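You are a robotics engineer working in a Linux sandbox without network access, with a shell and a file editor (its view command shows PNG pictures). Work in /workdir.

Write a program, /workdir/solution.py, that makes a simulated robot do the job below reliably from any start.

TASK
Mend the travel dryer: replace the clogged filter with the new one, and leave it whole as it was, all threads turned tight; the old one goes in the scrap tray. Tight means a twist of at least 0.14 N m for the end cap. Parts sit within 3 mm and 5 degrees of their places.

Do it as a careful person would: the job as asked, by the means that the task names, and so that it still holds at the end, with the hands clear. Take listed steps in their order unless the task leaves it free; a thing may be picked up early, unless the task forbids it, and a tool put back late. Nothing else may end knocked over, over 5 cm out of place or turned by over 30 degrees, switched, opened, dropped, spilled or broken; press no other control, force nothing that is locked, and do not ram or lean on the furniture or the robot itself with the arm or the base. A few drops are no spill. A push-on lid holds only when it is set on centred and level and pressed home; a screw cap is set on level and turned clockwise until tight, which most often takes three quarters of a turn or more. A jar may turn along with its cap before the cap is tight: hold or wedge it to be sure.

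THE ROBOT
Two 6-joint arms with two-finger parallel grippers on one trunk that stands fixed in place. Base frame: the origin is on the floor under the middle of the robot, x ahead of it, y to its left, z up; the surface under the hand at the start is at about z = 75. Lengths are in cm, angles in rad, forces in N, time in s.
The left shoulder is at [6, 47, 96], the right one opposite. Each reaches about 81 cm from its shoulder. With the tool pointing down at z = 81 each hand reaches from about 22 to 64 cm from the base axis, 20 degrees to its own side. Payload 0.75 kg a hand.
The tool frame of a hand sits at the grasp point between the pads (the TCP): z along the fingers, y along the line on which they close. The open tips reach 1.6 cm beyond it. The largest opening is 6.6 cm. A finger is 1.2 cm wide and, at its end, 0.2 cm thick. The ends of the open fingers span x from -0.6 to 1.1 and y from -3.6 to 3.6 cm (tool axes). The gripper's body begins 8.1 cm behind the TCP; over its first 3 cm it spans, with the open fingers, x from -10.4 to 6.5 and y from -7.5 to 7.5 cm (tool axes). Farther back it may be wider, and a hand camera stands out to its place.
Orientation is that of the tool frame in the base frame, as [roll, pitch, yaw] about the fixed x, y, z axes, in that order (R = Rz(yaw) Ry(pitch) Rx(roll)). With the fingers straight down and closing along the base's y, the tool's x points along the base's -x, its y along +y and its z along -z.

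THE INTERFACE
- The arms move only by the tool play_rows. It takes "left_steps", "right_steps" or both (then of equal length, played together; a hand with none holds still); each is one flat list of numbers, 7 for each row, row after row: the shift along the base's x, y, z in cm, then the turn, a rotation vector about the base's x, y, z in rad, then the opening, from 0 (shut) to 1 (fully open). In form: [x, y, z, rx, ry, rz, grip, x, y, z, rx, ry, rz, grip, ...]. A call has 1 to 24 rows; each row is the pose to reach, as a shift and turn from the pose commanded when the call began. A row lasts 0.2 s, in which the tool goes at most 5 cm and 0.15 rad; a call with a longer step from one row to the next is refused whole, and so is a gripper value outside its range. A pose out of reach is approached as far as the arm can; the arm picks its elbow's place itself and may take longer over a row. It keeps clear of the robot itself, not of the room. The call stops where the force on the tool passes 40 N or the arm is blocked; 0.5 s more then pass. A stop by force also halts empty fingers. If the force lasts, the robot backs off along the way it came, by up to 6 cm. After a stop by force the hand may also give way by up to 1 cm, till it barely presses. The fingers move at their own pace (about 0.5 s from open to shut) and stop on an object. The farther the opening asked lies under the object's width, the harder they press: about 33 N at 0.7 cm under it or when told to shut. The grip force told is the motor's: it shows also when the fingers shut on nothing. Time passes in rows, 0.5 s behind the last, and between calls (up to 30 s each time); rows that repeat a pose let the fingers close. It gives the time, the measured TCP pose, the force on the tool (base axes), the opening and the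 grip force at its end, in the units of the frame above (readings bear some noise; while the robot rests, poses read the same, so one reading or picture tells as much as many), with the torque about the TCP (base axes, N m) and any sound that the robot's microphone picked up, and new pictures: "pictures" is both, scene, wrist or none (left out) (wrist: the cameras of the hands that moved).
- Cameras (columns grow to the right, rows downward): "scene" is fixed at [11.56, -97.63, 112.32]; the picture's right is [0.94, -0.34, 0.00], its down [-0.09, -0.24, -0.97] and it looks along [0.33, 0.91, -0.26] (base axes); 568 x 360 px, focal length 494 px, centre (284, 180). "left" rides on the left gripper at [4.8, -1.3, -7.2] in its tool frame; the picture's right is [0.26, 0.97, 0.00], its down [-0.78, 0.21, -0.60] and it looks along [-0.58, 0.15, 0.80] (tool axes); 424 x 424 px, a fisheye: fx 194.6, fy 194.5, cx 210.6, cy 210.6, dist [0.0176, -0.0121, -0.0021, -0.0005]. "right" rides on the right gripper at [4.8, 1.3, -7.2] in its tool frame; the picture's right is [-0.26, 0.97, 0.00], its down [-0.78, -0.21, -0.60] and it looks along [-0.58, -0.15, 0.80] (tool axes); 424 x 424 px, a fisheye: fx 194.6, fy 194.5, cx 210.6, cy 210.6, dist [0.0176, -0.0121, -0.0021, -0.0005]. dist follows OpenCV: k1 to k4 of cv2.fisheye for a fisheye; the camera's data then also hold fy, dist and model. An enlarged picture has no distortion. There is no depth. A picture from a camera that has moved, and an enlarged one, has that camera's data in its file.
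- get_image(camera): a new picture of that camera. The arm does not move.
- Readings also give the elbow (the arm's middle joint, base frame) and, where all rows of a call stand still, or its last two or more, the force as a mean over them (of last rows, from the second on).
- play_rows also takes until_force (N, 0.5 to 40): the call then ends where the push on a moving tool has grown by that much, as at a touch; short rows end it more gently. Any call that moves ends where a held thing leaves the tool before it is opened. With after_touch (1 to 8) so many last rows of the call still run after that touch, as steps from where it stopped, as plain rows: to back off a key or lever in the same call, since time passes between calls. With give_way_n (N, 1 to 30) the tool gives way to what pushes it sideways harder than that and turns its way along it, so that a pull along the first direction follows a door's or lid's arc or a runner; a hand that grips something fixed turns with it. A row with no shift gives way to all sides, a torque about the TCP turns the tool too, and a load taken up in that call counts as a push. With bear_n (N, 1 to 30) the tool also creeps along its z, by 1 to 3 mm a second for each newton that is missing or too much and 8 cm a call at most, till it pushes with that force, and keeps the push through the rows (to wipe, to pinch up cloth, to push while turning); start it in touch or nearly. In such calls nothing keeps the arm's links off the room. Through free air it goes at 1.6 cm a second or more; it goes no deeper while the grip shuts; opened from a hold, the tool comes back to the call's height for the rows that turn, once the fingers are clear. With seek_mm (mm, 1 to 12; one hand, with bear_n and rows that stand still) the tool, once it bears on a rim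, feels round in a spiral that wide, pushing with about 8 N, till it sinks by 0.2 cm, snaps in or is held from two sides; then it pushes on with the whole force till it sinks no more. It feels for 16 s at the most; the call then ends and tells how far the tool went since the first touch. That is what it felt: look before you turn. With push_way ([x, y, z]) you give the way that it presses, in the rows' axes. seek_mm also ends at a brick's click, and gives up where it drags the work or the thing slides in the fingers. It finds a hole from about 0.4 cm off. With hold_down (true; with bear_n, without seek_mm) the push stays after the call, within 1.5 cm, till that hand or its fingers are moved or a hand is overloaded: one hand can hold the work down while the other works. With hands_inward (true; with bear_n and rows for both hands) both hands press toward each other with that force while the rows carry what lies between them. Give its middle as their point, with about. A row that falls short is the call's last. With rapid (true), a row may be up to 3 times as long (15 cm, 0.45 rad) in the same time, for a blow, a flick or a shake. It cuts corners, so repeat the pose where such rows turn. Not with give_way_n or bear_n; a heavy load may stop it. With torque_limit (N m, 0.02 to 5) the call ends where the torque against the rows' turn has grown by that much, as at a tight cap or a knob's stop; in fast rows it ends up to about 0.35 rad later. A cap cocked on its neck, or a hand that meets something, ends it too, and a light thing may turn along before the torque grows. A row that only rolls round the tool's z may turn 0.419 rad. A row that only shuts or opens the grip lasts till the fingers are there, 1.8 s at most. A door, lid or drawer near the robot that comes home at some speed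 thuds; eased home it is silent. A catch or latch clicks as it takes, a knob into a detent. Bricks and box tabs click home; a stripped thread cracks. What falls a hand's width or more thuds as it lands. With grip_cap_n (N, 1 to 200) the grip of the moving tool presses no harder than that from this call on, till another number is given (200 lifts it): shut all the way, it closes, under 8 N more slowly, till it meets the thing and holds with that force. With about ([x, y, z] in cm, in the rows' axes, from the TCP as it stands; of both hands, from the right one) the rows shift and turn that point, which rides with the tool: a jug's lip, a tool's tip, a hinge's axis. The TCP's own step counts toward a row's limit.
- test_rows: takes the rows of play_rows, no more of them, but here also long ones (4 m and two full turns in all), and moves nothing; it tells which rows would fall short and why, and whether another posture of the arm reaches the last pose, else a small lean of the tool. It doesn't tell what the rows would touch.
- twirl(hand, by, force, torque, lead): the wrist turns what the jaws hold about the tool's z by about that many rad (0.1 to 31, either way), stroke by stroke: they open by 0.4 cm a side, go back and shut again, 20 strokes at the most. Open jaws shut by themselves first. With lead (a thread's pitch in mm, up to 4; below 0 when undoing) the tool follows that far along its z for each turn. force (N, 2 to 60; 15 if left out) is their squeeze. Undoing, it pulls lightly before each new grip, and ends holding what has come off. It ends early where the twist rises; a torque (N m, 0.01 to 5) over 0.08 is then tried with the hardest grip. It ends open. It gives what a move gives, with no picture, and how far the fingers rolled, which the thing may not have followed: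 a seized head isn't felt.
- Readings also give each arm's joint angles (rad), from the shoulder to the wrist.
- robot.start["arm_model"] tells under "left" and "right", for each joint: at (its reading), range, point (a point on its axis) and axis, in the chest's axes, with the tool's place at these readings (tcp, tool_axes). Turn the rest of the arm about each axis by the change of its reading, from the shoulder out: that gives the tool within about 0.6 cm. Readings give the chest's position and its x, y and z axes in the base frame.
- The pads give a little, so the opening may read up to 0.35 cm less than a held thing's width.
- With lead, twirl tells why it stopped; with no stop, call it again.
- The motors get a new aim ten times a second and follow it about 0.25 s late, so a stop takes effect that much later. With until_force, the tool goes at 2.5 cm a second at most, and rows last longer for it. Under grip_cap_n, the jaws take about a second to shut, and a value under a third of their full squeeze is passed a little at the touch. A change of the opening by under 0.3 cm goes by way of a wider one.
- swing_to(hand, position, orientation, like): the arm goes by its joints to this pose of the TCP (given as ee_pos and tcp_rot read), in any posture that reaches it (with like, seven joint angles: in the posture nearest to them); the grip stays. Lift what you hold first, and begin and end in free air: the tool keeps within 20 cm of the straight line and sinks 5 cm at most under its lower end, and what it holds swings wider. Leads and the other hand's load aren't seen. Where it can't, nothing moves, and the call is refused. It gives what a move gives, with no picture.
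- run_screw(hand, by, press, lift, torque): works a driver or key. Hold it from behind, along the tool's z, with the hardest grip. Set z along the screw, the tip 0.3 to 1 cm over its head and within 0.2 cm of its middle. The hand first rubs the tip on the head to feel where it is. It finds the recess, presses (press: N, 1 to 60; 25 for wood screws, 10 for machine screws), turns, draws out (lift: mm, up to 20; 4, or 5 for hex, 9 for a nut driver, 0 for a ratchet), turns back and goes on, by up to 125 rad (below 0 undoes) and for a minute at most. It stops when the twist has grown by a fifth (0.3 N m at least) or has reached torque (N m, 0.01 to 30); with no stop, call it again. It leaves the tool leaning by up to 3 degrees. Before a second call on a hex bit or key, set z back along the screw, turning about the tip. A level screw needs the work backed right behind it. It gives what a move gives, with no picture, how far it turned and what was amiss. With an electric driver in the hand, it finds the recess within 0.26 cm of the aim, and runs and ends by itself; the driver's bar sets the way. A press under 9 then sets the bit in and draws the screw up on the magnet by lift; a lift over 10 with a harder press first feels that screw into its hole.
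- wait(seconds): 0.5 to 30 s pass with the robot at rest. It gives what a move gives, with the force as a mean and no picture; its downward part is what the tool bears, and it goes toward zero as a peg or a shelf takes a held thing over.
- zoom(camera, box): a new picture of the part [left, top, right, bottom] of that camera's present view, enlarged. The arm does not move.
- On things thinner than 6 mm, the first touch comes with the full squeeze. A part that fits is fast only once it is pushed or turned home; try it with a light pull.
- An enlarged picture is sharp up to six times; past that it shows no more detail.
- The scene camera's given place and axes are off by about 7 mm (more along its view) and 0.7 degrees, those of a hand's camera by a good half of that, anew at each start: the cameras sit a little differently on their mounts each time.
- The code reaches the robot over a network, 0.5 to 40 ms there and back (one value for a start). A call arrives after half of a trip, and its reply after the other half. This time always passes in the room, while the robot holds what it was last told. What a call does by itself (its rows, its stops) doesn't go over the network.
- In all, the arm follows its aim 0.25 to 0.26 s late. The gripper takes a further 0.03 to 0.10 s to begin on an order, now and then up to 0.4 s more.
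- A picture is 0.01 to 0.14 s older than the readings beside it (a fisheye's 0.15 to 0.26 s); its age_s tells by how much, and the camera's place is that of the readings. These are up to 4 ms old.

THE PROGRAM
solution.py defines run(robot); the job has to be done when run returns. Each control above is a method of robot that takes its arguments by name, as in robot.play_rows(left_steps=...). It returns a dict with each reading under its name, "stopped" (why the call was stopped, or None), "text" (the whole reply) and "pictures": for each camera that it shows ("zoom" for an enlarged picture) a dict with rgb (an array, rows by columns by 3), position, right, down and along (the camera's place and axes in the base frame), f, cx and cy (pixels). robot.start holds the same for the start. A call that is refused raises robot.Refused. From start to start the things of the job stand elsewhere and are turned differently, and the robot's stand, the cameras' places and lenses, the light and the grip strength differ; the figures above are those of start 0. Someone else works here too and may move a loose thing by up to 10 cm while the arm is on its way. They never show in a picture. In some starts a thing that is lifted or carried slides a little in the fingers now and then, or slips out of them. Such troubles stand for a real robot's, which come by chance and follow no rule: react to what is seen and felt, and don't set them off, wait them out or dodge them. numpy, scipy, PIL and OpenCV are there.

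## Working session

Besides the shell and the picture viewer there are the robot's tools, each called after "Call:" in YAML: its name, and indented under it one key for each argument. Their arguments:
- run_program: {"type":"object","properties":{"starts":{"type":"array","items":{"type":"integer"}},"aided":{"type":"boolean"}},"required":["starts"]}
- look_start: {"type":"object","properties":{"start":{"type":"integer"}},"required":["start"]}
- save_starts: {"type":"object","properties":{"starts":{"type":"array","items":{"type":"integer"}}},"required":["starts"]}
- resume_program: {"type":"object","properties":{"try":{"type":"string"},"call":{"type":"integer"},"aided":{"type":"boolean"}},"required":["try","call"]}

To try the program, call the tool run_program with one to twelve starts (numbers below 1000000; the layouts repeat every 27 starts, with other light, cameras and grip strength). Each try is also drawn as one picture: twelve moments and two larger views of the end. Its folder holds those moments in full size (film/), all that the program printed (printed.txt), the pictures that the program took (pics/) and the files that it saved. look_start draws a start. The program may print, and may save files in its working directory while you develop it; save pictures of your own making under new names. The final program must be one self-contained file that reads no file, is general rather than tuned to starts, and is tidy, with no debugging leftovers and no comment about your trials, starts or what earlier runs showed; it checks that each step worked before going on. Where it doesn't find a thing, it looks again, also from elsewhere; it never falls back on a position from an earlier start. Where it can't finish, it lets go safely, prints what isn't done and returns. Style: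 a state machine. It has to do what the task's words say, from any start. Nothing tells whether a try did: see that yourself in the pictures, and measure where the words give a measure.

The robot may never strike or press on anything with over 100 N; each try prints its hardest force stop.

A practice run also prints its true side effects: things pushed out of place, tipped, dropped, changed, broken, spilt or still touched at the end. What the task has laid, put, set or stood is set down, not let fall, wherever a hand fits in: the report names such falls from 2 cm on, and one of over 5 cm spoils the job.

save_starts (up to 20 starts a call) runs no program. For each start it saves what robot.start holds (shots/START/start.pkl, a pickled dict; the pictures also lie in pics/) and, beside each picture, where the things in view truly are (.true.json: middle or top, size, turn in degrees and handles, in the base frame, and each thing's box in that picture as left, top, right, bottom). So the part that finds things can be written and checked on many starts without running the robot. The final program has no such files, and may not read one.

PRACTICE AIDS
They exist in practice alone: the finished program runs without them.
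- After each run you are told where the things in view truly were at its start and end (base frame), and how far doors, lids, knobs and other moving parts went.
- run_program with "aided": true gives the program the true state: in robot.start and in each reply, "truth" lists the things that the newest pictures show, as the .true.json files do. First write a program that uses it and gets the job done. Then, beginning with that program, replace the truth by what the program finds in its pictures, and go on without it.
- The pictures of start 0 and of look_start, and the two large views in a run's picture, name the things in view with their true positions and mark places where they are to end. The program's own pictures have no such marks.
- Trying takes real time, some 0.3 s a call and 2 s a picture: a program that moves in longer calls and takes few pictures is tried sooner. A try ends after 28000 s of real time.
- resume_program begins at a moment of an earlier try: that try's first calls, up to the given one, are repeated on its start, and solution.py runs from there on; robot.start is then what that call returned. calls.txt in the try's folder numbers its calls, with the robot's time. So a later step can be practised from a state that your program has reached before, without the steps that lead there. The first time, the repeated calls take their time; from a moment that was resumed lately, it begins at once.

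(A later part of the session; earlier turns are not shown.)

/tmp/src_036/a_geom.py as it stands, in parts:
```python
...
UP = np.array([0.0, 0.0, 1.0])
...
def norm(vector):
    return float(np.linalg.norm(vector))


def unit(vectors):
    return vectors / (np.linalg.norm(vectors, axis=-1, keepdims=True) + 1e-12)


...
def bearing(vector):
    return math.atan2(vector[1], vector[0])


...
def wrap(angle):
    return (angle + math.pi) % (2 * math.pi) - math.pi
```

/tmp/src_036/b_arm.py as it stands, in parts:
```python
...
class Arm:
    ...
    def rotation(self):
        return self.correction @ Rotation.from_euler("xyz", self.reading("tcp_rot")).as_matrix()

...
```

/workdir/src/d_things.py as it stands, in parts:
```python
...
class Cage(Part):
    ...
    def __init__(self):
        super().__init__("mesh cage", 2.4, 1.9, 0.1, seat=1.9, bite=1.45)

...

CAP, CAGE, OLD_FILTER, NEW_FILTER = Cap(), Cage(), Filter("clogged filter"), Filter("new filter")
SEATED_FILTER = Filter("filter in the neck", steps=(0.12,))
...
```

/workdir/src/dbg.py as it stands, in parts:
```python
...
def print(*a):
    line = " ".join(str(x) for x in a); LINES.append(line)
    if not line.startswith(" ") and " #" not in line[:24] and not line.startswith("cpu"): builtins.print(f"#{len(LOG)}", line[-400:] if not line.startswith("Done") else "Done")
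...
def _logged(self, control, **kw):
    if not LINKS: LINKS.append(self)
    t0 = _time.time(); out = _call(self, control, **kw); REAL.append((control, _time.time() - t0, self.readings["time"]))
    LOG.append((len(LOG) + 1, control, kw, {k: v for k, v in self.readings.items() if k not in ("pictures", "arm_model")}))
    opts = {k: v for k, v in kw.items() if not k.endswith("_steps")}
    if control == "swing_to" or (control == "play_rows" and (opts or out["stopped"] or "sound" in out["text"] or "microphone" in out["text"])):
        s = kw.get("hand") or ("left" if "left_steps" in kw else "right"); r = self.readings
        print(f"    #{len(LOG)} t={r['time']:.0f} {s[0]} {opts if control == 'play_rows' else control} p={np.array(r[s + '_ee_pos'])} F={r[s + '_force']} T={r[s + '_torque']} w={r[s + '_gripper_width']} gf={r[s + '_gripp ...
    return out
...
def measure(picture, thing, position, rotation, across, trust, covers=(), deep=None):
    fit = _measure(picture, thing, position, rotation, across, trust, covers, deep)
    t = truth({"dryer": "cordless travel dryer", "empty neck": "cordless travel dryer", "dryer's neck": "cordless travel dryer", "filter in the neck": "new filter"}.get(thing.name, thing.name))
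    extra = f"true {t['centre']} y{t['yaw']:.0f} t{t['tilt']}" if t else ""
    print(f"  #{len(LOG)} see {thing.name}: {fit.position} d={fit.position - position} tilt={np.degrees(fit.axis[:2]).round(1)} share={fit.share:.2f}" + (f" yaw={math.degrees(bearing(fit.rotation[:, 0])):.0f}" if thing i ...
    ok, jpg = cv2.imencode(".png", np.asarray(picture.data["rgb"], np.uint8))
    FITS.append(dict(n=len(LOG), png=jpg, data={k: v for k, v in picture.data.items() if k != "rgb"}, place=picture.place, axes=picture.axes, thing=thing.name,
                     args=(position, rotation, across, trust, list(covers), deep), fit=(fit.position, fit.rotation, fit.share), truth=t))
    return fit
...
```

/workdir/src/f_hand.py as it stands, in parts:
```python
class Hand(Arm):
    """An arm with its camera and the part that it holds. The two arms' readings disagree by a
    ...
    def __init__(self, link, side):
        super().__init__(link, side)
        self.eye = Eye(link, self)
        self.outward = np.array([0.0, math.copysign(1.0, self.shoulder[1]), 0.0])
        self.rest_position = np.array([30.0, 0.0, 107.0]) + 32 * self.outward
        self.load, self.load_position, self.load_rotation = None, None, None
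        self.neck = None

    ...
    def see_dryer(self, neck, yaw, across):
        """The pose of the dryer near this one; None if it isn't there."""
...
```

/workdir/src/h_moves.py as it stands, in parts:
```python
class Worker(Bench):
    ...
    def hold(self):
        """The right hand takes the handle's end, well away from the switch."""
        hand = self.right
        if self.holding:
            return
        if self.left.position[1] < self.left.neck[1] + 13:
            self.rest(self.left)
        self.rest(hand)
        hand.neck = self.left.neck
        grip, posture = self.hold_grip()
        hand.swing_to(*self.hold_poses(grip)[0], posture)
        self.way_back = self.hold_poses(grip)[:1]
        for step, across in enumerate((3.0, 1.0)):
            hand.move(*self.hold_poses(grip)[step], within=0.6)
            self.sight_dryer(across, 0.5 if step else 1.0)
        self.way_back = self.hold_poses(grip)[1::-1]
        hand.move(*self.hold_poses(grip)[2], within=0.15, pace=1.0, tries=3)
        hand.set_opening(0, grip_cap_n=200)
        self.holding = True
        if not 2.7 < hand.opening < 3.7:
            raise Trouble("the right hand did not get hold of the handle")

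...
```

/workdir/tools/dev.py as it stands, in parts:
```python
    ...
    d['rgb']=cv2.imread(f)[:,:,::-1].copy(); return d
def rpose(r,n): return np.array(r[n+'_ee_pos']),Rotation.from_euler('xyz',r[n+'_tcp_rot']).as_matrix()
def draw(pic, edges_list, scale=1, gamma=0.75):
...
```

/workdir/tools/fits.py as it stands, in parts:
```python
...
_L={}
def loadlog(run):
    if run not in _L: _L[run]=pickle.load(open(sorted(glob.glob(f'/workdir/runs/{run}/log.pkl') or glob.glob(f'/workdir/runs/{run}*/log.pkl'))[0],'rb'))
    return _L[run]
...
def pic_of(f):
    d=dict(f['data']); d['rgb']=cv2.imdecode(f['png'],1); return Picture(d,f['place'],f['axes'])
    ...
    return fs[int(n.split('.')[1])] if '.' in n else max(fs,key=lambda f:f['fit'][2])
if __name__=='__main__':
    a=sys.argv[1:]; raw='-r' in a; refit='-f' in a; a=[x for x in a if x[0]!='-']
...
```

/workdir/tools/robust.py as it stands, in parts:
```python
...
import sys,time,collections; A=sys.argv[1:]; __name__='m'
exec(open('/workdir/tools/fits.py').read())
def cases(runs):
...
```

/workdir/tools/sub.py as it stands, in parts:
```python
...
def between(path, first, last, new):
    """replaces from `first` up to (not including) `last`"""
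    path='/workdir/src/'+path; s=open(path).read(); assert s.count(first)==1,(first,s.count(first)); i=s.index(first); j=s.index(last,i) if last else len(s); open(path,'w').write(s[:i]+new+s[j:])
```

View /tmp/m.png

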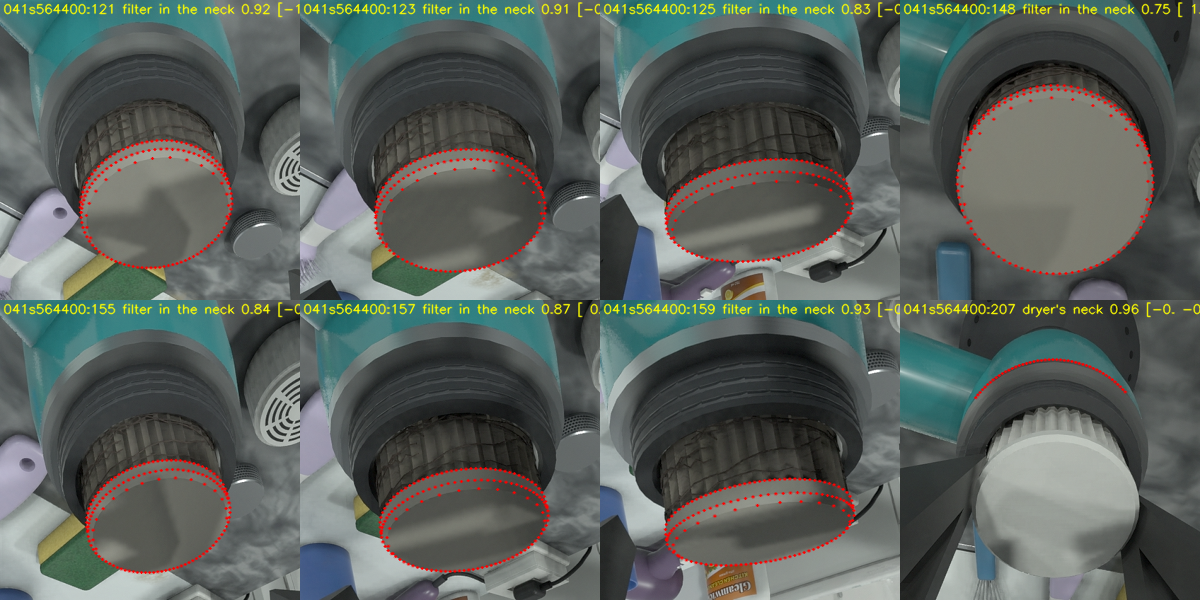

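```bash
cd /workdir && cat > /tmp/grips.py <<'E'
import sys; sys.argv=['x']
src=open('/workdir/tools/fits.py').read().replace("if __name__=='__main__':","if 0:")
exec(src)
np.set_printoptions(precision=2,suppress=True)
rows=[]
for d in sorted(glob.glob('/workdir/runs/03[06]_*')+glob.glob('/workdir/runs/029_*')+glob.glob('/workdir/runs/04[01]_*')):
    run=d.split('/')[-1]; D=loadlog(run); _L.clear(); fs=D['fits']; log=D['log']
    for n,c,kw,r in log:
        if c=='play_rows' and kw.get('grip_cap_n',200)<100:
            s='left' if 'left_steps' in kw else 'right'
            g=[f for f in fs if f['n']==n-1]
            if not g: continue
            g=g[-1]; r0=log[n-2][3]; p0=np.array(r0[s+'_ee_pos']); p1=np.array(r[s+'_ee_pos'])
            cov=g['args'][4]; # finger bodies
            tip=(cov[0][:4].mean(0)+cov[1][:4].mean(0))/2; root=(cov[0][-4:].mean(0)+cov[1][-4:].mean(0))/2
            yax=unit(cov[0].mean(0)-cov[1].mean(0)); 
            Rm=Rotation.from_euler('xyz',r0[s+'_tcp_rot']).as_matrix(); lean=math.degrees(math.acos(-Rm[2,2]))
            if lean<14: continue
            fwd=unit(Rm[:,2]*[1,1,0]); top=g['fit'][0]
            nx=[f for f in fs if f['n']>n and f['thing'] in ('clogged filter','new filter','mesh cage','end cap')]
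            nx=[f for f in nx if f['n']==nx[0]['n']] if nx else []
            dd=None
            if nx:
                b=max(nx,key=lambda f:f['fit'][2]); dd=b['fit'][0]-nx[0]['args'][0]
            rows.append((lean,f"{run[:3]}s{run[9:]:7} {s[0]} {g['thing'][:10]:10} lean {lean:.0f} tip fwd {(tip-top)@fwd:.2f} side {(tip-top)@yax:.2f} depth {top[2]-tip[2]:.2f} moved f {(p1-p0)@fwd:.2f} z {(p1-p0)[2]:.2f} w {r[s+'_gripper_width']} after {'' if dd is None else (round(dd@fwd,2), round(dd[2],2))}".replace('np.float64','')))
for l,t in sorted(rows): print(t)
E
python3 /tmp/grips.py
```

```text
029s21      r filter in  lean 16 tip fwd 0.08 side -0.09 depth 1.00 moved f -0.12 z 0.04 w 4.08 after ((-0.08), (0.09))
041s42195   r filter in  lean 16 tip fwd 0.18 side -0.07 depth 1.08 moved f -0.03 z 0.06 w 4.06 after ((-0.02), (0.04))
029s39      r filter in  lean 17 tip fwd 0.06 side -0.05 depth 1.20 moved f -0.15 z -0.10 w 4.07 after ((-0.14), (0.04))
041s692454  r filter in  lean 17 tip fwd 0.12 side -0.02 depth 1.10 moved f -0.03 z -0.01 w 4.03 after ((-0.02), (-0.01))
036s240435  r filter in  lean 18 tip fwd 0.06 side -0.07 depth 1.27 moved f 0.04 z 0.04 w 4.03 after ((0.01), (0.05))
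030s540054  r filter in  lean 19 tip fwd 0.05 side -0.08 depth 1.03 moved f 0.01 z 0.01 w 4.02 after ((0.0), (0.02))
041s183591  r filter in  lean 19 tip fwd -0.05 side 0.06 depth 1.05 moved f 0.04 z 0.04 w 4.04 after ((0.06), (0.06))
030s4068    r filter in  lean 19 tip fwd 0.19 side 0.15 depth 0.89 moved f 0.04 z 0.02 w 4.05 after ((0.02), (0.0))
041s6440    r filter in  lean 20 tip fwd -0.04 side -0.08 depth 1.28 moved f 0.06 z 0.20 w 4.05 after ((0.04), (0.19))
029s11      r filter in  lean 20 tip fwd 0.08 side 0.11 depth 1.02 moved f 0.01 z -0.03 w 4.03 after ((0.01), (-0.0))
029s29      r filter in  lean 20 tip fwd -0.01 side -0.13 depth 1.26 moved f 0.15 z 0.05 w 4.06 after ((-0.01), (-0.07))
036s52850   r filter in  lean 20 tip fwd -0.00 side -0.06 depth 1.12 moved f 0.01 z 0.00 w 4.09 after ((0.02), (0.02))
036s114346  r filter in  lean 20 tip fwd 0.26 side -0.08 depth 1.17 moved f 0.12 z 0.05 w 4.02 after ((-0.03), (0.0))
030s809974  r filter in  lean 21 tip fwd 0.03 side -0.07 depth 1.20 moved f 0.06 z -0.03 w 4.07 after ((-0.03), (-0.02))
036s879340  r filter in  lean 21 tip fwd 0.09 side -0.01 depth 1.18 moved f -0.03 z 0.07 w 4.01 after ((0.02), (0.11))
036s454034  r filter in  lean 21 tip fwd 0.12 side -0.05 depth 1.03 moved f -0.05 z -0.02 w 4.03 after ((-0.09), (-0.02))
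030s139     r filter in  lean 21 tip fwd 0.09 side -0.03 depth 1.20 moved f 0.09 z 0.02 w 4.05 after ((0.07), (-0.06))
030s324052  r filter in  lean 31 tip fwd 0.21 side -0.04 depth 1.09 moved f 0.00 z 0.03 w 4.03 after ((0.0), (0.02))
036s374201  r filter in  lean 31 tip fwd 0.11 side 0.01 depth 1.22 moved f -0.00 z 0.07 w 4.03 after ((-0.12), (-0.75))
029s35      r filter in  lean 31 tip fwd 0.21 side -0.04 depth 1.27 moved f 0.01 z 0.14 w 4.04 after ((0.33), (0.04))
040s374201  r filter in  lean 31 tip fwd 0.28 side 0.11 depth 1.12 moved f 0.02 z 0.03 w 4.02 after ((-0.01), (0.02))
029s37      r filter in  lean 31 tip fwd 0.26 side -0.03 depth 1.00 moved f -0.00 z -0.01 w 4.03 after ((-0.03), (0.11))
036s865954  r filter in  lean 32 tip fwd 0.25 side -0.07 depth 0.98 moved f -0.03 z -0.01 w 4.04 after ((-0.09), (-0.0))
036s798044  r filter in  lean 32 tip fwd 0.28 side -0.12 depth 1.14 moved f 0.02 z 0.01 w 4.05 after ((-0.01), (0.05))
029s5       r filter in  lean 33 tip fwd 0.44 side -0.13 depth 0.79 moved f 0.02 z 0.01 w 4.07 after ((-0.0), (0.02))
029s33      r filter in  lean 33 tip fwd 0.12 side -0.07 depth 1.20 moved f 0.03 z 0.10 w 4.03 after ((-0.07), (0.09))
030s210003  r filter in  lean 33 tip fwd 0.19 side 0.17 depth 1.08 moved f 0.05 z 0.20 w 4.05 after ((0.04), (0.01))
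041s564400  r filter in  lean 33 tip fwd 0.21 side -0.06 depth 1.29 moved f -0.01 z 0.35 w 0.0 after ((0.02), (0.02))
036s838329  r filter in  lean 33 tip fwd 0.24 side 0.08 depth 1.18 moved f -0.07 z 0.03 w 4.06 after ((-0.07), (0.05))
030s11116   r filter in  lean 33 tip fwd 0.28 side 0.06 depth 1.03 moved f -0.09 z -0.03 w 4.02 after ((-0.18), (-0.02))
041s47731   r filter in  lean 34 tip fwd 0.14 side -0.16 depth 1.14 moved f 0.14 z 0.04 w 4.05 after ((0.16), (0.02))
041s960737  r filter in  lean 34 tip fwd 0.40 side -0.13 depth 1.23 moved f 0.06 z 0.00 w 4.02 after ((0.09), (0.03))
030s81103   r filter in  lean 34 tip fwd 0.26 side -0.03 depth 0.95 moved f 0.13 z 0.07 w 4.03 after ((0.05), (0.06))
029s17      r filter in  lean 37 tip fwd 0.28 side 0.01 depth 1.15 moved f 0.03 z 0.03 w 4.09 after ((0.01), (0.01))
041s407501  r filter in  lean 38 tip fwd 0.28 side -0.16 depth 0.99 moved f -0.01 z -0.01 w 4.03 after ((-0.0), (0.0))
029s53      r filter in  lean 38 tip fwd 0.22 side 0.10 depth 1.08 moved f 0.08 z 0.05 w 4.01 after ((-0.03), (-0.05))
040s168786  r filter in  lean 39 tip fwd 0.15 side -0.12 depth 1.10 moved f 0.03 z 0.03 w 4.03 after ((0.0), (0.03))
036s168786  r filter in  lean 39 tip fwd 0.33 side -0.12 depth 0.92 moved f -0.07 z -0.08 w 4.01 after ((0.88), (0.02))
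030s27074   r filter in  lean 40 tip fwd 0.21 side -0.02 depth 0.99 moved f 0.04 z 0.05 w 4.07 after ((0.05), (0.04))
041s56828   r filter in  lean 40 tip fwd 0.13 side -0.17 depth 0.87 moved f 0.03 z 0.05 w 4.03 after ((0.03), (0.02))
029s40      r filter in  lean 41 tip fwd 0.39 side 0.14 depth 0.90 moved f 0.06 z 0.07 w 4.08 after ((-0.05), (-0.0))
041s768460  r filter in  lean 41 tip fwd 0.38 side 0.04 depth 0.88 moved f -0.00 z 0.00 w 3.99 after ((0.03), (-0.01))
030s1015    r filter in  lean 42 tip fwd 0.24 side -0.01 depth 0.99 moved f 0.05 z 0.05 w 4.08 after ((0.0), (0.01))
041s564400  r filter in  lean 42 tip fwd 0.11 side 0.01 depth 0.85 moved f -0.02 z -0.02 w 4.02 after ((0.02), (0.02))
041s6440    l new filter lean 42 tip fwd 0.29 side -0.05 depth 0.98 moved f 0.02 z 0.03 w 4.06 after ((-0.01), (-0.01))
041s473974  r filter in  lean 42 tip fwd 0.21 side -0.02 depth 1.11 moved f 0.03 z 0.03 w 4.02 after ((0.03), (0.03))
```

```bash
cd /workdir && python3 - <<'E'
import sys; sys.path.insert(0,'tools')
from sub import *
between('f_hand.py','        """Where the TCP goes for','    def close_in','''        """Where the TCP goes for the fingertips to reach down the part's sides by its bite.
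        Leaning fingers stay higher and reach past its middle."""
        ahead = rotation[:, 2] * [1, 1, 0]
        return top + ahead - (part.bite - 0.7 * norm(ahead)) * UP - 1.75 * rotation[:, 2]

''')
E
cat > /tmp/holds.py <<'E'
import sys; sys.argv=['x']
src=open('/workdir/tools/fits.py').read().replace("if __name__=='__main__':","if 0:")
exec(src)
np.set_printoptions(precision=1,suppress=True)
rows=[]
for d in sorted(glob.glob('/workdir/runs/03[06]_*')+glob.glob('/workdir/runs/029_*')+glob.glob('/workdir/runs/04[1]_*')):
    run=d.split('/')[-1]; D=loadlog(run); _L.clear(); fs=D['fits']; log=D['log']
    k=0
    for n,c,kw,r in log:
        if c=='swing_to' and kw['position'][1]>-30:
            g=[f for f in fs if f['n']>n and f['thing']=='dryer']; g=[f for f in g if f['n']==g[0]['n']]
            b=max(g,key=lambda f:f['fit'][2]); dd=b['fit'][0]-g[0]['args'][0]; sight=unit(g[0]['args'][0]-g[0]['place'])
            across=norm(dd-sight*(dd@sight)); k+=1
            rows.append((across,f"{run[:3]}s{run[9:]}:{b['n']} hold {k} across {across:.1f} deep {dd@sight:.1f} share {b['fit'][2]:.2f} dyaw {math.degrees(wrap(bearing(b['fit'][1][:,0])-bearing(g[0]['args'][1][:,0]))):.0f} nfits {len(g)}"))
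rows.sort(reverse=True); print(len(rows), np.percentile([r[0] for r in rows],[50,75,90,95]))
for l,t in rows[:16]: print(t)
E
python3 /tmp/holds.py
```

```text
102 [1.4 2.5 3.5 4. ]
036s52850:142 hold 2 across 4.6 deep -1.4 share 0.76 dyaw 1 nfits 3
030s81103:136 hold 2 across 4.5 deep 0.6 share 0.77 dyaw 4 nfits 2
041s47731:279 hold 3 across 4.2 deep 0.5 share 0.46 dyaw 18 nfits 5
036s52850:25 hold 1 across 4.1 deep -1.1 share 0.72 dyaw -4 nfits 3
029s11:19 hold 1 across 4.0 deep -1.1 share 0.74 dyaw -4 nfits 2
041s47731:220 hold 2 across 4.0 deep 0.9 share 0.76 dyaw 2 nfits 3
029s11:135 hold 2 across 4.0 deep -1.2 share 0.72 dyaw -4 nfits 2
029s17:21 hold 1 across 3.8 deep 0.3 share 0.63 dyaw 7 nfits 3
041s407501:21 hold 1 across 3.7 deep 0.6 share 0.60 dyaw 8 nfits 5
041s47731:19 hold 1 across 3.7 deep 1.0 share 0.84 dyaw 3 nfits 2
030s81103:19 hold 1 across 3.5 deep 1.0 share 0.84 dyaw 2 nfits 2
041s960737:150 hold 2 across 3.5 deep -0.3 share 0.85 dyaw 4 nfits 2
041s768460:147 hold 2 across 3.3 deep -0.4 share 0.75 dyaw 1 nfits 2
041s407501:142 hold 2 across 3.3 deep -0.0 share 0.71 dyaw 1 nfits 2
029s40:148 hold 2 across 3.2 deep -0.4 share 0.77 dyaw -2 nfits 2
029s17:134 hold 2 across 3.2 deep 0.0 share 0.82 dyaw 2 nfits 2
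```

```bash
cd /workdir && cat > /tmp/holds2.py <<'E'
import sys; sys.argv=['x']
src=open('/workdir/tools/fits.py').read().replace("if __name__=='__main__':","if 0:")
exec(src)
import time
np.set_printoptions(precision=1,suppress=True)
class H:
    def __init__(s,f): s.f=f
    def picture_of(s,*a): return pic_of(s.f)
    def covers(s): return s.f['args'][4]
rng=np.random.default_rng(0); res={3.0:[],5.5:[]}
for d in sorted(glob.glob('/workdir/runs/036_*')+glob.glob('/workdir/runs/04[1]_*')):
    run=d.split('/')[-1]; D=loadlog(run); _L.clear(); fs=D['fits']; log=D['log']
    for n,c,kw,r in log:
        if c=='swing_to' and kw['position'][1]>-30:
            g=[f for f in fs if f['n']>n and f['thing']=='dryer']; g=[f for f in g if f['n']==g[0]['n']]
            b=max(g,key=lambda f:f['fit'][2]); f=g[0]; neck=f['args'][0]; yaw=bearing(f['args'][1][:,0])
            sight=unit(neck-f['place']); dd=b['fit'][0]-neck; dd-=sight*(dd@sight)
            start=b['fit'][0]-unit(dd)*4.8 if b['fit'][2]>0.5 else neck
            for ac in res:
                t=time.time(); fit=Hand.see_dryer(H(f),start,yaw,ac)
                ok=fit is not None and norm(fit.position-b['fit'][0])<1.0
                res[ac].append(ok)
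                if not ok and ac>4 or b['fit'][2]<0.5: print(run,f['n'],ac,fit and (fit.position-b['fit'][0],round(fit.share,2),round(math.degrees(bearing(fit.rotation[:,0])))),round(b['fit'][2],2),f'{time.time()-t:.1f}s')
print({k:(sum(v),len(v)) for k,v in res.items()})
E
time python3 /tmp/holds2.py
```

```text
041_start47731 279 3.0 None 0.46 7.5s
041_start47731 279 5.5 (array([ 0. ,  0.7, -0.2]), 0.74, -98) 0.46 3.0s
{3.0: (35, 54), 5.5: (54, 54)}
real	8m0.323s
user	8m0.000s
sys	0m0.624s
```

```bash
cd /workdir && ls && wc -l src/*.py && cat tools/b.sh && cat tools/sub.py
```

```text
__pycache__
pics
plan.txt
runs
shots
solution.py
src
start0
tools
    70 src/a_geom.py
   169 src/b_arm.py
    65 src/base0.py
   258 src/c_vision.py
   211 src/d_things.py
   105 src/dbg.py
    45 src/drops.py
    63 src/e_eye.py
    28 src/exp1.py
    25 src/exp10.py
     3 src/exp11.py
    17 src/exp12.py
    13 src/exp13.py
    23 src/exp2.py
    15 src/exp3.py
    10 src/exp4.py
    14 src/exp5.py
    32 src/exp6.py
    27 src/exp7.py
    18 src/exp8.py
    18 src/exp9.py
    51 src/expc.py
   164 src/f_hand.py
   174 src/g_bench.py
   276 src/h_moves.py
   192 src/i_job.py
  2086 total
#!/bin/bash
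# build an experiment: b.sh exp_file
cd /workdir; cat src/[a-z]_*.py src/dbg.py "$@" > solution.py; python3 -m py_compile solution.py
def sub(path, old, new):
    path='/workdir/src/'+path; s=open(path).read(); assert s.count(old)==1,(path,old,s.count(old)); open(path,'w').write(s.replace(old,new))
def between(path, first, last, new):
    """replaces from `first` up to (not including) `last`"""
    path='/workdir/src/'+path; s=open(path).read(); assert s.count(first)==1,(first,s.count(first)); i=s.index(first); j=s.index(last,i) if last else len(s); open(path,'w').write(s[:i]+new+s[j:])
```

```bash
cd /workdir && cat src/a_*.py src/b_*.py src/c_*.py
```

```text
import copy
import math

import cv2
import numpy as np
from scipy.spatial.transform import Rotation

UP = np.array([0.0, 0.0, 1.0])
TOOL_DOWN = np.diag([-1.0, 1.0, -1.0])
LEVEL = np.eye(3)
FULL_OPENING = 6.62
TABLE = 75.0


class Trouble(Exception):
    """A step did not work and cannot be put right."""


def turn(vector):
    return Rotation.from_rotvec(vector).as_matrix()


def turn_vector(matrix):
    return Rotation.from_matrix(matrix).as_rotvec()


def norm(vector):
    return float(np.linalg.norm(vector))


def unit(vectors):
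    return vectors / (np.linalg.norm(vectors, axis=-1, keepdims=True) + 1e-12)


def swing(a, b):
    """Rotation vector of the shortest turn from direction a to direction b."""
    across = np.cross(unit(a), unit(b))
    return unit(across) * math.atan2(norm(across), float(unit(a) @ unit(b)))


def degrees_between(a, b):
    return math.degrees(norm(swing(a, b)))


def heading(angle):
    return np.array([math.cos(angle), math.sin(angle), 0.0])


def bearing(vector):
    return math.atan2(vector[1], vector[0])


def at_height(point, height):
    return np.array([point[0], point[1], height])


def apart(a, b):
    """Distance as seen from above."""
    return norm(np.subtract(a[:2], b[:2]))


def pointing(yaw, lean=0.0):
    """A tool that points down and leans out toward yaw, with its camera behind it."""
    return turn(UP * yaw) @ turn([0, -lean, 0]) @ TOOL_DOWN


def wrap(angle):
    return (angle + math.pi) % (2 * math.pi) - math.pi


class Link:
    """The connection to the robot, with its newest readings."""

    def __init__(self, robot):
        self.robot = robot
        self.readings = dict(robot.start)

    def call(self, control, **arguments):
        try:
            reply = getattr(self.robot, control)(**arguments)
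        except self.robot.Refused as refusal:
            raise Trouble(f"the robot refused a call: {refusal}") from refusal
        self.readings.update(reply)
        return reply


class Arm:
    """One arm. Its moves make up for the play that friction gives each joint, and its
    rotation is the read one times a correction that is learnt from upright things."""

    JOINTS = [0, 1, 3, 4, 5, 6]
    PLAY = np.array([3.5, 8.7, 5.2, 0.6, 0.0, 3.7]) * 1e-3
    HAND_LENGTH = 20.0
    WRIST_REACH = 58.0

    def __init__(self, link, side):
        self.link, self.side = link, side
        model = link.readings["arm_model"][side]
        chest = np.array(link.readings["chest position"])
        chest_axes = np.array(link.readings["chest axes"]).T
        self.zero = np.array(model["at"])[self.JOINTS]
        self.limits = np.array(model["range"])[self.JOINTS]
        self.points = chest + np.array(model["point"])[self.JOINTS] @ chest_axes.T
        self.axes = unit(np.array(model["axis"])[self.JOINTS] @ chest_axes.T)
        self.tcp = chest + chest_axes @ model["tcp"]
        self.tool_axes = turn(turn_vector(chest_axes @ np.array(model["tool_axes"]).T))
        self.shoulder = self.points[1]
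        self.correction = LEVEL
        self.grip = 1.0

    def reading(self, name):
        return np.array(self.link.readings[f"{self.side}_{name}"], float)

    @property
    def position(self):
        return self.reading("ee_pos")

    @property
    def rotation(self):
        return self.correction @ Rotation.from_euler("xyz", self.reading("tcp_rot")).as_matrix()

    @property
    def angles(self):
        return self.reading("joint angles")[self.JOINTS]

    @property
    def opening(self):
        return float(self.reading("gripper_width"))

    def forward(self, angles):
        """Position, rotation and Jacobian of the tool at these joint angles."""
        rotation, shift, axes, points = LEVEL, np.zeros(3), [], []
        for axis, point, joint in zip(self.axes, self.points, turn(self.axes * (angles - self.zero)[:, None])):
            axes.append(rotation @ axis)
            points.append(rotation @ point + shift)
            shift = shift + rotation @ (point - joint @ point)
            rotation = rotation @ joint
        position = rotation @ self.tcp + shift
        jacobian = np.vstack([np.cross(axes, position - points).T, self.correction @ np.transpose(axes)])
        return position, self.correction @ rotation @ self.tool_axes, jacobian

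    def inverse(self, position, rotation, angles, rounds=4):
        weight = np.array([0.03, 0.03, 0.03, 1, 1, 1])
        for _ in range(rounds):
            here, turned, jacobian = self.forward(angles)
            error = np.r_[position - here, turn_vector(rotation @ turned.T)] * weight
            jacobian = jacobian * weight[:, None]
            step = np.linalg.solve(jacobian.T @ jacobian + 1e-4 * np.eye(6), jacobian.T @ error)
            angles = angles + step / max(1.0, abs(step).max() / 0.4)
        return angles

    def posture(self, position, rotation, wrist=(0.0, 1.2)):
        """Joint angles for a pose, sought from these two wrist angles; None if out of reach."""
        if self.stretch(position, rotation) > self.WRIST_REACH + 1.0:
            return None
        swivel = bearing(position - self.shoulder) - bearing(self.tcp - self.shoulder)
        seed = np.array([self.zero[0] + swivel * self.axes[0, 2], 0.4, 1.6, *wrist, 0.0])
        turned = self.forward(seed)[1]
        seed[5] = turn_vector(rotation @ turned.T) @ self.forward(seed)[2][3:, 5]
        angles = self.inverse(position, rotation, seed, 25)
        angles[[3, 5]] = wrap(angles[[3, 5]])
        allowed = (angles > self.limits[:, 0] + 0.08).all() and (angles < self.limits[:, 1] - 0.08).all()
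        return angles if allowed and norm(self.forward(angles)[0] - position) < 0.2 else None

    def stretch(self, position, rotation):
        return norm(position - self.HAND_LENGTH * rotation[:, 2] - self.shoulder)

    def strain(self, position, rotation):
        """Zero at an easy pose; it grows out of reach, and where the wrist is so straight that it must whirl."""
        angles = self.posture(position, rotation)
        beyond = max(0.0, self.stretch(position, rotation) - self.WRIST_REACH)
        return beyond + (1.5 if angles is None else 5 * max(0.0, 0.45 - abs(angles[4])))

    def eased(self, position, rotation):
        """The rotation, leaning outward as far as the arm needs to reach the position."""
        step = turn(0.04 * unit(np.cross(position - self.shoulder, UP)))
        for _ in range(20):
            if self.stretch(position, rotation) > self.WRIST_REACH:
                rotation = step @ rotation
        return rotation

    def play(self, rows, **options):
        flat = [float(value) for row in rows for value in (*row[:3], *(row[3:] @ self.correction), self.grip)]
        return self.link.call("play_rows", **{self.side + "_steps": flat}, **options)

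    def stand(self, count, **options):
        return self.play(np.zeros((count, 6)), **options)

    def glide(self, position, rotation, pace=3.0, spin_pace=0.1, settle=3, **options):
        """One straight move; it ends with each joint in the middle of its play."""
        start, turned = self.position, self.rotation
        shift, spin = position - start, turn_vector(rotation @ turned.T)
        count = min(20, max(1, math.ceil(norm(shift) / pace), math.ceil(norm(spin) / spin_pace)))
        share = min(1.0, 3.8 * count / (norm(shift) + 1e-9), 1.1 * spin_pace * count / (norm(spin) + 1e-9))
        angles, slack, rows = self.inverse(start, turned, self.angles), np.zeros(6), []

        def row(part, lead):
            return np.r_[shift * part + lead[:3], turn_vector(turn(lead[3:]) @ turn(spin * part))]

        for part in np.arange(1, count + 1) * share / count:
            ahead = self.inverse(start + shift * part, turn(spin * part) @ turned, angles, 3)
            slack = np.clip(slack + (ahead - angles) * self.PLAY / 1e-3, -self.PLAY, self.PLAY)
            angles = ahead
            rows.append(row(part, self.forward(ahead)[2] @ slack))
        return self.play(rows + [rows[-1]] * settle + [row(share, np.zeros(6))], **options)

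    def off(self, position, rotation):
        """How far the tool is from a pose, in cm; a degree counts as a millimetre."""
        return max(norm(position - self.position), 0.1 * math.degrees(norm(turn_vector(rotation @ self.rotation.T))))

    def move(self, position, rotation=None, within=0.5, pace=3.0, tries=4):
        """Moves straight to a pose through free air."""
        rotation = self.rotation if rotation is None else rotation
        for _ in range(tries):
            if self.off(position, rotation) < within:
                break
            if self.glide(position, rotation, pace, settle=3 if within < 1 else 1)["stopped"]:
                break
        if self.off(position, rotation) > within + 1.2:
            raise Trouble(f"the {self.side} hand did not get to {np.round(position)}")

    def roll_to(self, angle):
        """Rolls the tool about its own axis till the last joint stands at this angle."""
        axis, way = self.forward(self.angles)[2][3:, 5], angle - self.angles[5]
        count = math.ceil(abs(way) / 0.38)
        if count:
            self.play([np.r_[0, 0, 0, axis * way * part / count] for part in range(1, count + 1)])

    def swing_to(self, position, rotation, angles):
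        """Goes to a pose by the joints, into the posture that these angles give."""
        orientation = Rotation.from_matrix(self.correction.T @ rotation).as_euler("xyz")
        self.link.call("swing_to", hand=self.side, position=position.tolist(), orientation=orientation.tolist(),
                       like=np.insert(angles, 2, 0.0).tolist())

    def set_opening(self, opening, **options):
        self.grip = float(np.clip(opening / FULL_OPENING, 0, 1))
        return self.stand(3, **options)


class Picture:
    """A picture with its lens and the camera's place and axes in a chosen frame."""

    def __init__(self, data, place=None, axes=None):
        self.data = data
        self.place = np.array(data["position"]) if place is None else place
        self.axes = np.column_stack([data["right"], data["down"], data["along"]]) if axes is None else axes
        self.rgb = np.asarray(data["rgb"], np.float32)
        self.grey = cv2.GaussianBlur(self.rgb.mean(2), (0, 0), 0.8)
        self.focal = np.array([data["f"], data.get("fy", data["f"])])
        self.middle = np.array([data["cx"], data["cy"]]) - 0.5
        self.fisheye = data.get("model") == "fisheye"

    def tinted(self, colour):
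        """The same view, bright where it is teal or red and dark elsewhere."""
        red, green, blue = np.moveaxis(cv2.GaussianBlur(self.rgb, (0, 0), 0.8), 2, 0)
        cool = np.maximum(green, blue)
        tint = (np.minimum(green, blue) - red) / (cool + 8) if colour == "teal" else (red - cool) / (red + 8)
        picture = copy.copy(self)
        picture.grey = (40 + 200 * np.clip(tint, 0, 1)).astype(np.float32)
        return picture

    def bend(self, angle):
        return angle * np.polyval([*self.data["dist"][::-1], 1.0], angle * angle)

    def project(self, points):
        local = (points - self.place) @ self.axes
        if self.fisheye:
            radial = np.hypot(local[..., 0], local[..., 1]) + 1e-9
            scale = self.bend(np.minimum(np.arctan2(radial, local[..., 2]), 1.5)) / radial
        else:
            scale = 1 / np.maximum(local[..., 2], 1e-3)
        return local[..., :2] * scale[..., None] * self.focal + self.middle

    def rays(self, pixels):
        flat = (np.asarray(pixels, float) - self.middle) / self.focal
        if self.fisheye:
            radial = np.linalg.norm(flat, axis=-1, keepdims=True) + 1e-9
            table = np.linspace(0, 1.4, 300)
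            flat = flat / radial * np.tan(np.interp(radial, self.bend(table), table))
        return unit(np.concatenate([flat, np.ones_like(flat[..., :1])], -1)) @ self.axes.T

    def shows(self, pixels, margin=3):
        size = np.array(self.grey.shape[::-1])
        inside = ((pixels >= margin) & (pixels < size - 1 - margin)).all(-1)
        if self.fisheye:
            inside &= np.linalg.norm(pixels - self.middle, axis=-1) < size[0] / 2 - margin
        return inside

    def sample(self, pixels, layer=None):
        layer = self.grey if layer is None else layer
        grid = np.ascontiguousarray(pixels, np.float32).reshape(-1, pixels.shape[-2], 2)
        values = cv2.remap(layer, grid, None, cv2.INTER_LINEAR, borderMode=cv2.BORDER_REPLICATE)
        return values.reshape(pixels.shape[:-1] + layer.shape[2:])


class Edges:
    """Points on a thing's edges: their direction, their outer side, and whether that side
    is brighter (+1), darker (-1) or either (0)."""

    def __init__(self, points, along, outward, sign, group=0):
        self.points, self.along, self.outward = np.broadcast_arrays(points, along, outward)
        self.sign = np.broadcast_to(sign, len(self.points))
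        self.group = np.broadcast_to(group, len(self.points))

    def fields(self):
        return self.points, self.along, self.outward, self.sign, self.group

    @staticmethod
    def joined(parts):
        return Edges(*(np.concatenate(field) for field in zip(*(part.fields() for part in parts))))

    def only(self, keep):
        return Edges(*(field[keep] for field in self.fields()))

    def placed(self, position, rotation):
        return Edges(position + self.points @ rotation.T, self.along @ rotation.T,
                     self.outward @ rotation.T, self.sign, self.group)

    def seen_in(self, picture):
        """Their pixels, and there the unit normals that point to the outer side."""
        pixels = picture.project(self.points)
        along = unit(picture.project(self.points + 0.01 * self.along) - pixels)
        normals = np.column_stack([along[:, 1], -along[:, 0]])
        outward = picture.project(self.points + 0.01 * self.outward) - pixels
        return pixels, normals * np.where((normals * outward).sum(1) < 0, -1, 1)[:, None]


def contrast(outer, inner, sign):
    step = (outer - inner) / (outer + inner + 30.0)
    return np.where(sign == 0, np.abs(step), step * sign)


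def best_shifts(picture, edges, shifts, spacing, count):
    """A few distinct shifts, out of many, that lay the edges best on those in the picture."""
    edges = edges.only(slice(None, None, max(1, len(edges.sign) // 130)))
    pixels, normals = edges.seen_in(picture)
    width = max(1.0, spacing * picture.focal[0] / norm(edges.points.mean(0) - picture.place))
    layer = cv2.GaussianBlur(picture.grey, (0, 0), 0.45 * width)
    scores = []
    for batch in np.array_split(shifts, 1 + len(shifts) // 2000):
        moved = picture.project(edges.points + batch[:, None])
        steps = contrast(picture.sample(moved + 0.8 * width * normals, layer),
                         picture.sample(moved - 0.8 * width * normals, layer), edges.sign)
        scores.append((np.tanh(steps / 0.05) * picture.shows(moved)).mean(1))
    scores, sight = np.concatenate(scores), unit(edges.points.mean(0) - picture.place)
    for _ in range(count):
        best = shifts[scores.argmax()]
        yield best
        way = shifts - best
        scores[np.linalg.norm(way - 0.8 * np.outer(way @ sight, sight), axis=1) < 1.2 * spacing] = -1


def find_steps(picture, pixels, normals, sign, reach):
    """Along each normal: the distance to the clearest edge within reach, and its contrast."""
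    span = np.arange(-reach - 1.5, reach + 1.51, 0.5)
    profile = picture.sample(pixels[:, None] + span[:, None] * normals[:, None])
    slope = profile[:, 4:] - profile[:, :-4]
    slope = np.where(sign[:, None] == 0, np.abs(slope), slope * sign[:, None])
    span, rows = span[2:-2], np.arange(len(pixels))
    peak = (slope[:, 1:-1] >= slope[:, :-2]) & (slope[:, 1:-1] > slope[:, 2:])
    merit = np.where(peak, slope[:, 1:-1] * (1 - 0.5 * (span[1:-1] / reach) ** 2), 0)
    best = merit.argmax(1) + 1
    before, top, after = (slope[rows, best + k] for k in (-1, 0, 1))
    offset = span[best] + 0.25 * np.clip((before - after) / np.minimum(before - 2 * top + after, -1e-6), -2, 2)
    strength = np.where(merit.max(1) > 0, top / (2 * profile[rows, best + 2] + 30.0), 0)
    return offset, strength * picture.shows(pixels)


class Fit:
    """A pose fitted to a picture's edges, with the share of them that agree."""

    def __init__(self, position, rotation, share=0.0, shares=(), merit=0.0):
        self.position, self.rotation = position, rotation
        self.share, self.shares, self.merit = share, dict(shares), merit

    @property
    def axis(self):
        return self.rotation[:, 2]

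    @property
    def lean(self):
        return degrees_between(self.axis, UP)


def fit_edges(picture, edges_at, start, turned, shift, reach, trust):
    """Refines a pose, beginning at a shift from it. edges_at(position, rotation) gives the edges in
    sight; trust is how far the pose may be off: three lengths and three angles about its own axes."""
    position, rotation = start + shift, turned
    scale = picture.focal[0] / norm(position - picture.place)
    prior = 1 / np.asarray(trust, float) ** 2
    for shrink in (1, 0.8, 0.6, 0.4, 0.3, 0, 0):
        span = max(2.0, round(reach * scale * shrink))
        edges = edges_at(position, rotation)
        if len(edges.sign) < 12:
            return Fit(position, rotation)
        pixels, normals = edges.seen_in(picture)
        offset, strength = find_steps(picture, pixels, normals, edges.sign, span)
        arms = edges.points - position
        motions = [*turned.T[:, None], *(np.cross(axis, arms) for axis in turned.T)]
        jacobian = np.column_stack([((picture.project(edges.points + 1e-3 * motion) - pixels) * normals).sum(1)
                                    for motion in motions]) / 1e-3
        drift = np.r_[(position - start) @ turned, turn_vector(rotation @ turned.T) @ turned]
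        step = np.zeros(6)
        for softness in (0.6, 0.3, 0.2, 0.2):
            miss = offset - jacobian @ step
            weight = np.clip(strength / 0.06, 0, 1) ** 2 / (1 + (miss / (softness * span)) ** 2) ** 2 / 0.5 ** 2
            hessian = jacobian.T @ (jacobian * weight[:, None]) + np.diag(prior)
            step = np.linalg.solve(hessian, jacobian.T @ (weight * offset) - prior * drift)
        position, rotation = position + turned @ step[:3], turn(turned @ step[3:]) @ rotation
    miss = offset - jacobian @ step
    agree = (np.abs(miss) < 0.9) & (strength > 0.015)
    shares = {int(group): float(agree[edges.group == group].mean()) for group in np.unique(edges.group)}
    merit = np.mean(np.tanh(strength / 0.06) / (1 + (miss / 0.7) ** 2))
    return Fit(position, rotation, float(agree.mean()), shares, float(merit))


def shift_grid(picture, position, across, deep, spacing):
    """Shifts that fill a cylinder about the line of sight."""
    sight = turn(swing(UP, position - picture.place))
    ticks = np.arange(-math.ceil(across / spacing), math.ceil(across / spacing) + 1) * spacing
    depths = np.arange(-math.ceil(deep / spacing / 3), math.ceil(deep / spacing / 3) + 1) * spacing * 3
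    grid = np.stack(np.meshgrid(ticks, ticks, depths), -1).reshape(-1, 3)
    return grid[np.hypot(grid[:, 0], grid[:, 1]) <= across + spacing / 2] @ sight.T


def rim(radius, depth, sign, group=0, count=72):
    """A circle about a round part's axis, so far under its top."""
    angles = (np.arange(count) + 0.37) * 2 * math.pi / count
    outward = np.column_stack([np.cos(angles), np.sin(angles), np.zeros(count)])
    return Edges(radius * outward - depth * UP, np.cross(UP, outward), outward, sign, group)


def hull_seen(picture, corners):
    """A frame that looks at a convex body, and the corners on its outline in their order."""
    sight = turn(swing(UP, corners.mean(0) - picture.place))
    local = (corners - picture.place) @ sight
    flat = (local[:, :2] / np.maximum(local[:, 2:], 0.2)).astype(np.float32)
    order = cv2.convexHull(flat, returnPoints=False)[:, 0]
    return sight, corners[order], flat[order]


def outline(picture, corners, sign, group=0, count=90):
    """Edges spread evenly along the outline of the convex body with these corners."""
    _, first, flat = hull_seen(picture, corners)
    sides = np.roll(first, -1, 0) - first
    ends = np.r_[0, np.cumsum(np.linalg.norm(np.roll(flat, -1, 0) - flat, axis=1))]
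    way = np.interp((np.arange(count) + 0.5) / count * ends[-1], ends, np.arange(len(ends)))
    side = way.astype(int)
    points = first[side] + sides[side] * (way - side)[:, None]
    return Edges(points, unit(sides[side]), unit(points - corners.mean(0)), sign, group)


def overlaps(picture, points, corners, margin=0.004):
    """Which points appear within the outline of the convex body with these corners."""
    sight, _, flat = hull_seen(picture, corners)
    local = (points - picture.place) @ sight
    sides = unit(np.roll(flat, -1, 0) - flat)
    to = (local[:, :2] / np.maximum(local[:, 2:], 1e-3))[:, None] - flat
    return (sides[:, 0] * to[..., 1] - sides[:, 1] * to[..., 0] > -margin).all(1)


def turned_shape(profile, count=60):
    """Corners of a round body with these radii at these depths under its top."""
    return np.vstack([rim(radius, depth, 0, count=count).points for radius, depth in profile])


def level_grid(middle, extent, per_cm):
    ticks = np.arange(-round(extent * per_cm), round(extent * per_cm) + 1) / per_cm
    return np.stack(np.meshgrid(ticks + middle[0], ticks + middle[1], [middle[2]]), -1)[:, :, 0]


def find_circles(picture, middle, extent, radius, count=4):
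    """Middles of the clearest level circles of this radius near a point, with their clearness."""
    per_cm = min(12.0, 0.8 * picture.focal[0] / (picture.place[2] - middle[2]))
    grid = level_grid(middle, extent + radius + 0.5, per_cm)
    pixels = picture.project(grid)
    blur = max(0.1, 0.4 * picture.focal[0] / norm(middle - picture.place) / per_cm)
    flat = np.log(picture.sample(pixels, cv2.GaussianBlur(picture.grey, (0, 0), blur)) + 15)
    slope = (cv2.Sobel(flat, -1, 1, 0) + 1j * cv2.Sobel(flat, -1, 0, 1)) * picture.shows(pixels) / 8
    grain = slope ** 2 / (np.abs(slope) ** 2 + 0.012 ** 2)
    ticks = np.arange(-int(1.2 * radius * per_cm) - 2, int(1.2 * radius * per_cm) + 3)
    spokes = ticks[None, :] + 1j * ticks[:, None] + 1e-6
    scores = []
    for size in (0.94, 1.0, 1.06):
        ring = np.exp(-0.5 * ((np.abs(spokes) - size * radius * per_cm) / 0.7) ** 2)
        kernel = ring / ring.sum() * (spokes / np.abs(spokes)) ** 2
        scores.append(sum(cv2.filter2D(np.float32(part(grain)), -1, np.float32(part(kernel)),
                                       borderType=cv2.BORDER_CONSTANT) for part in (np.real, np.imag)))
    score = np.max(scores, 0) * (np.linalg.norm(grid - middle, axis=-1) <= extent)
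    found = []
    for _ in range(count):
        best = np.unravel_index(score.argmax(), score.shape)
        found.append((grid[best], float(score[best])))
        score[np.linalg.norm(grid - grid[best], axis=-1) < 0.6 * radius] = -1
    return found
```

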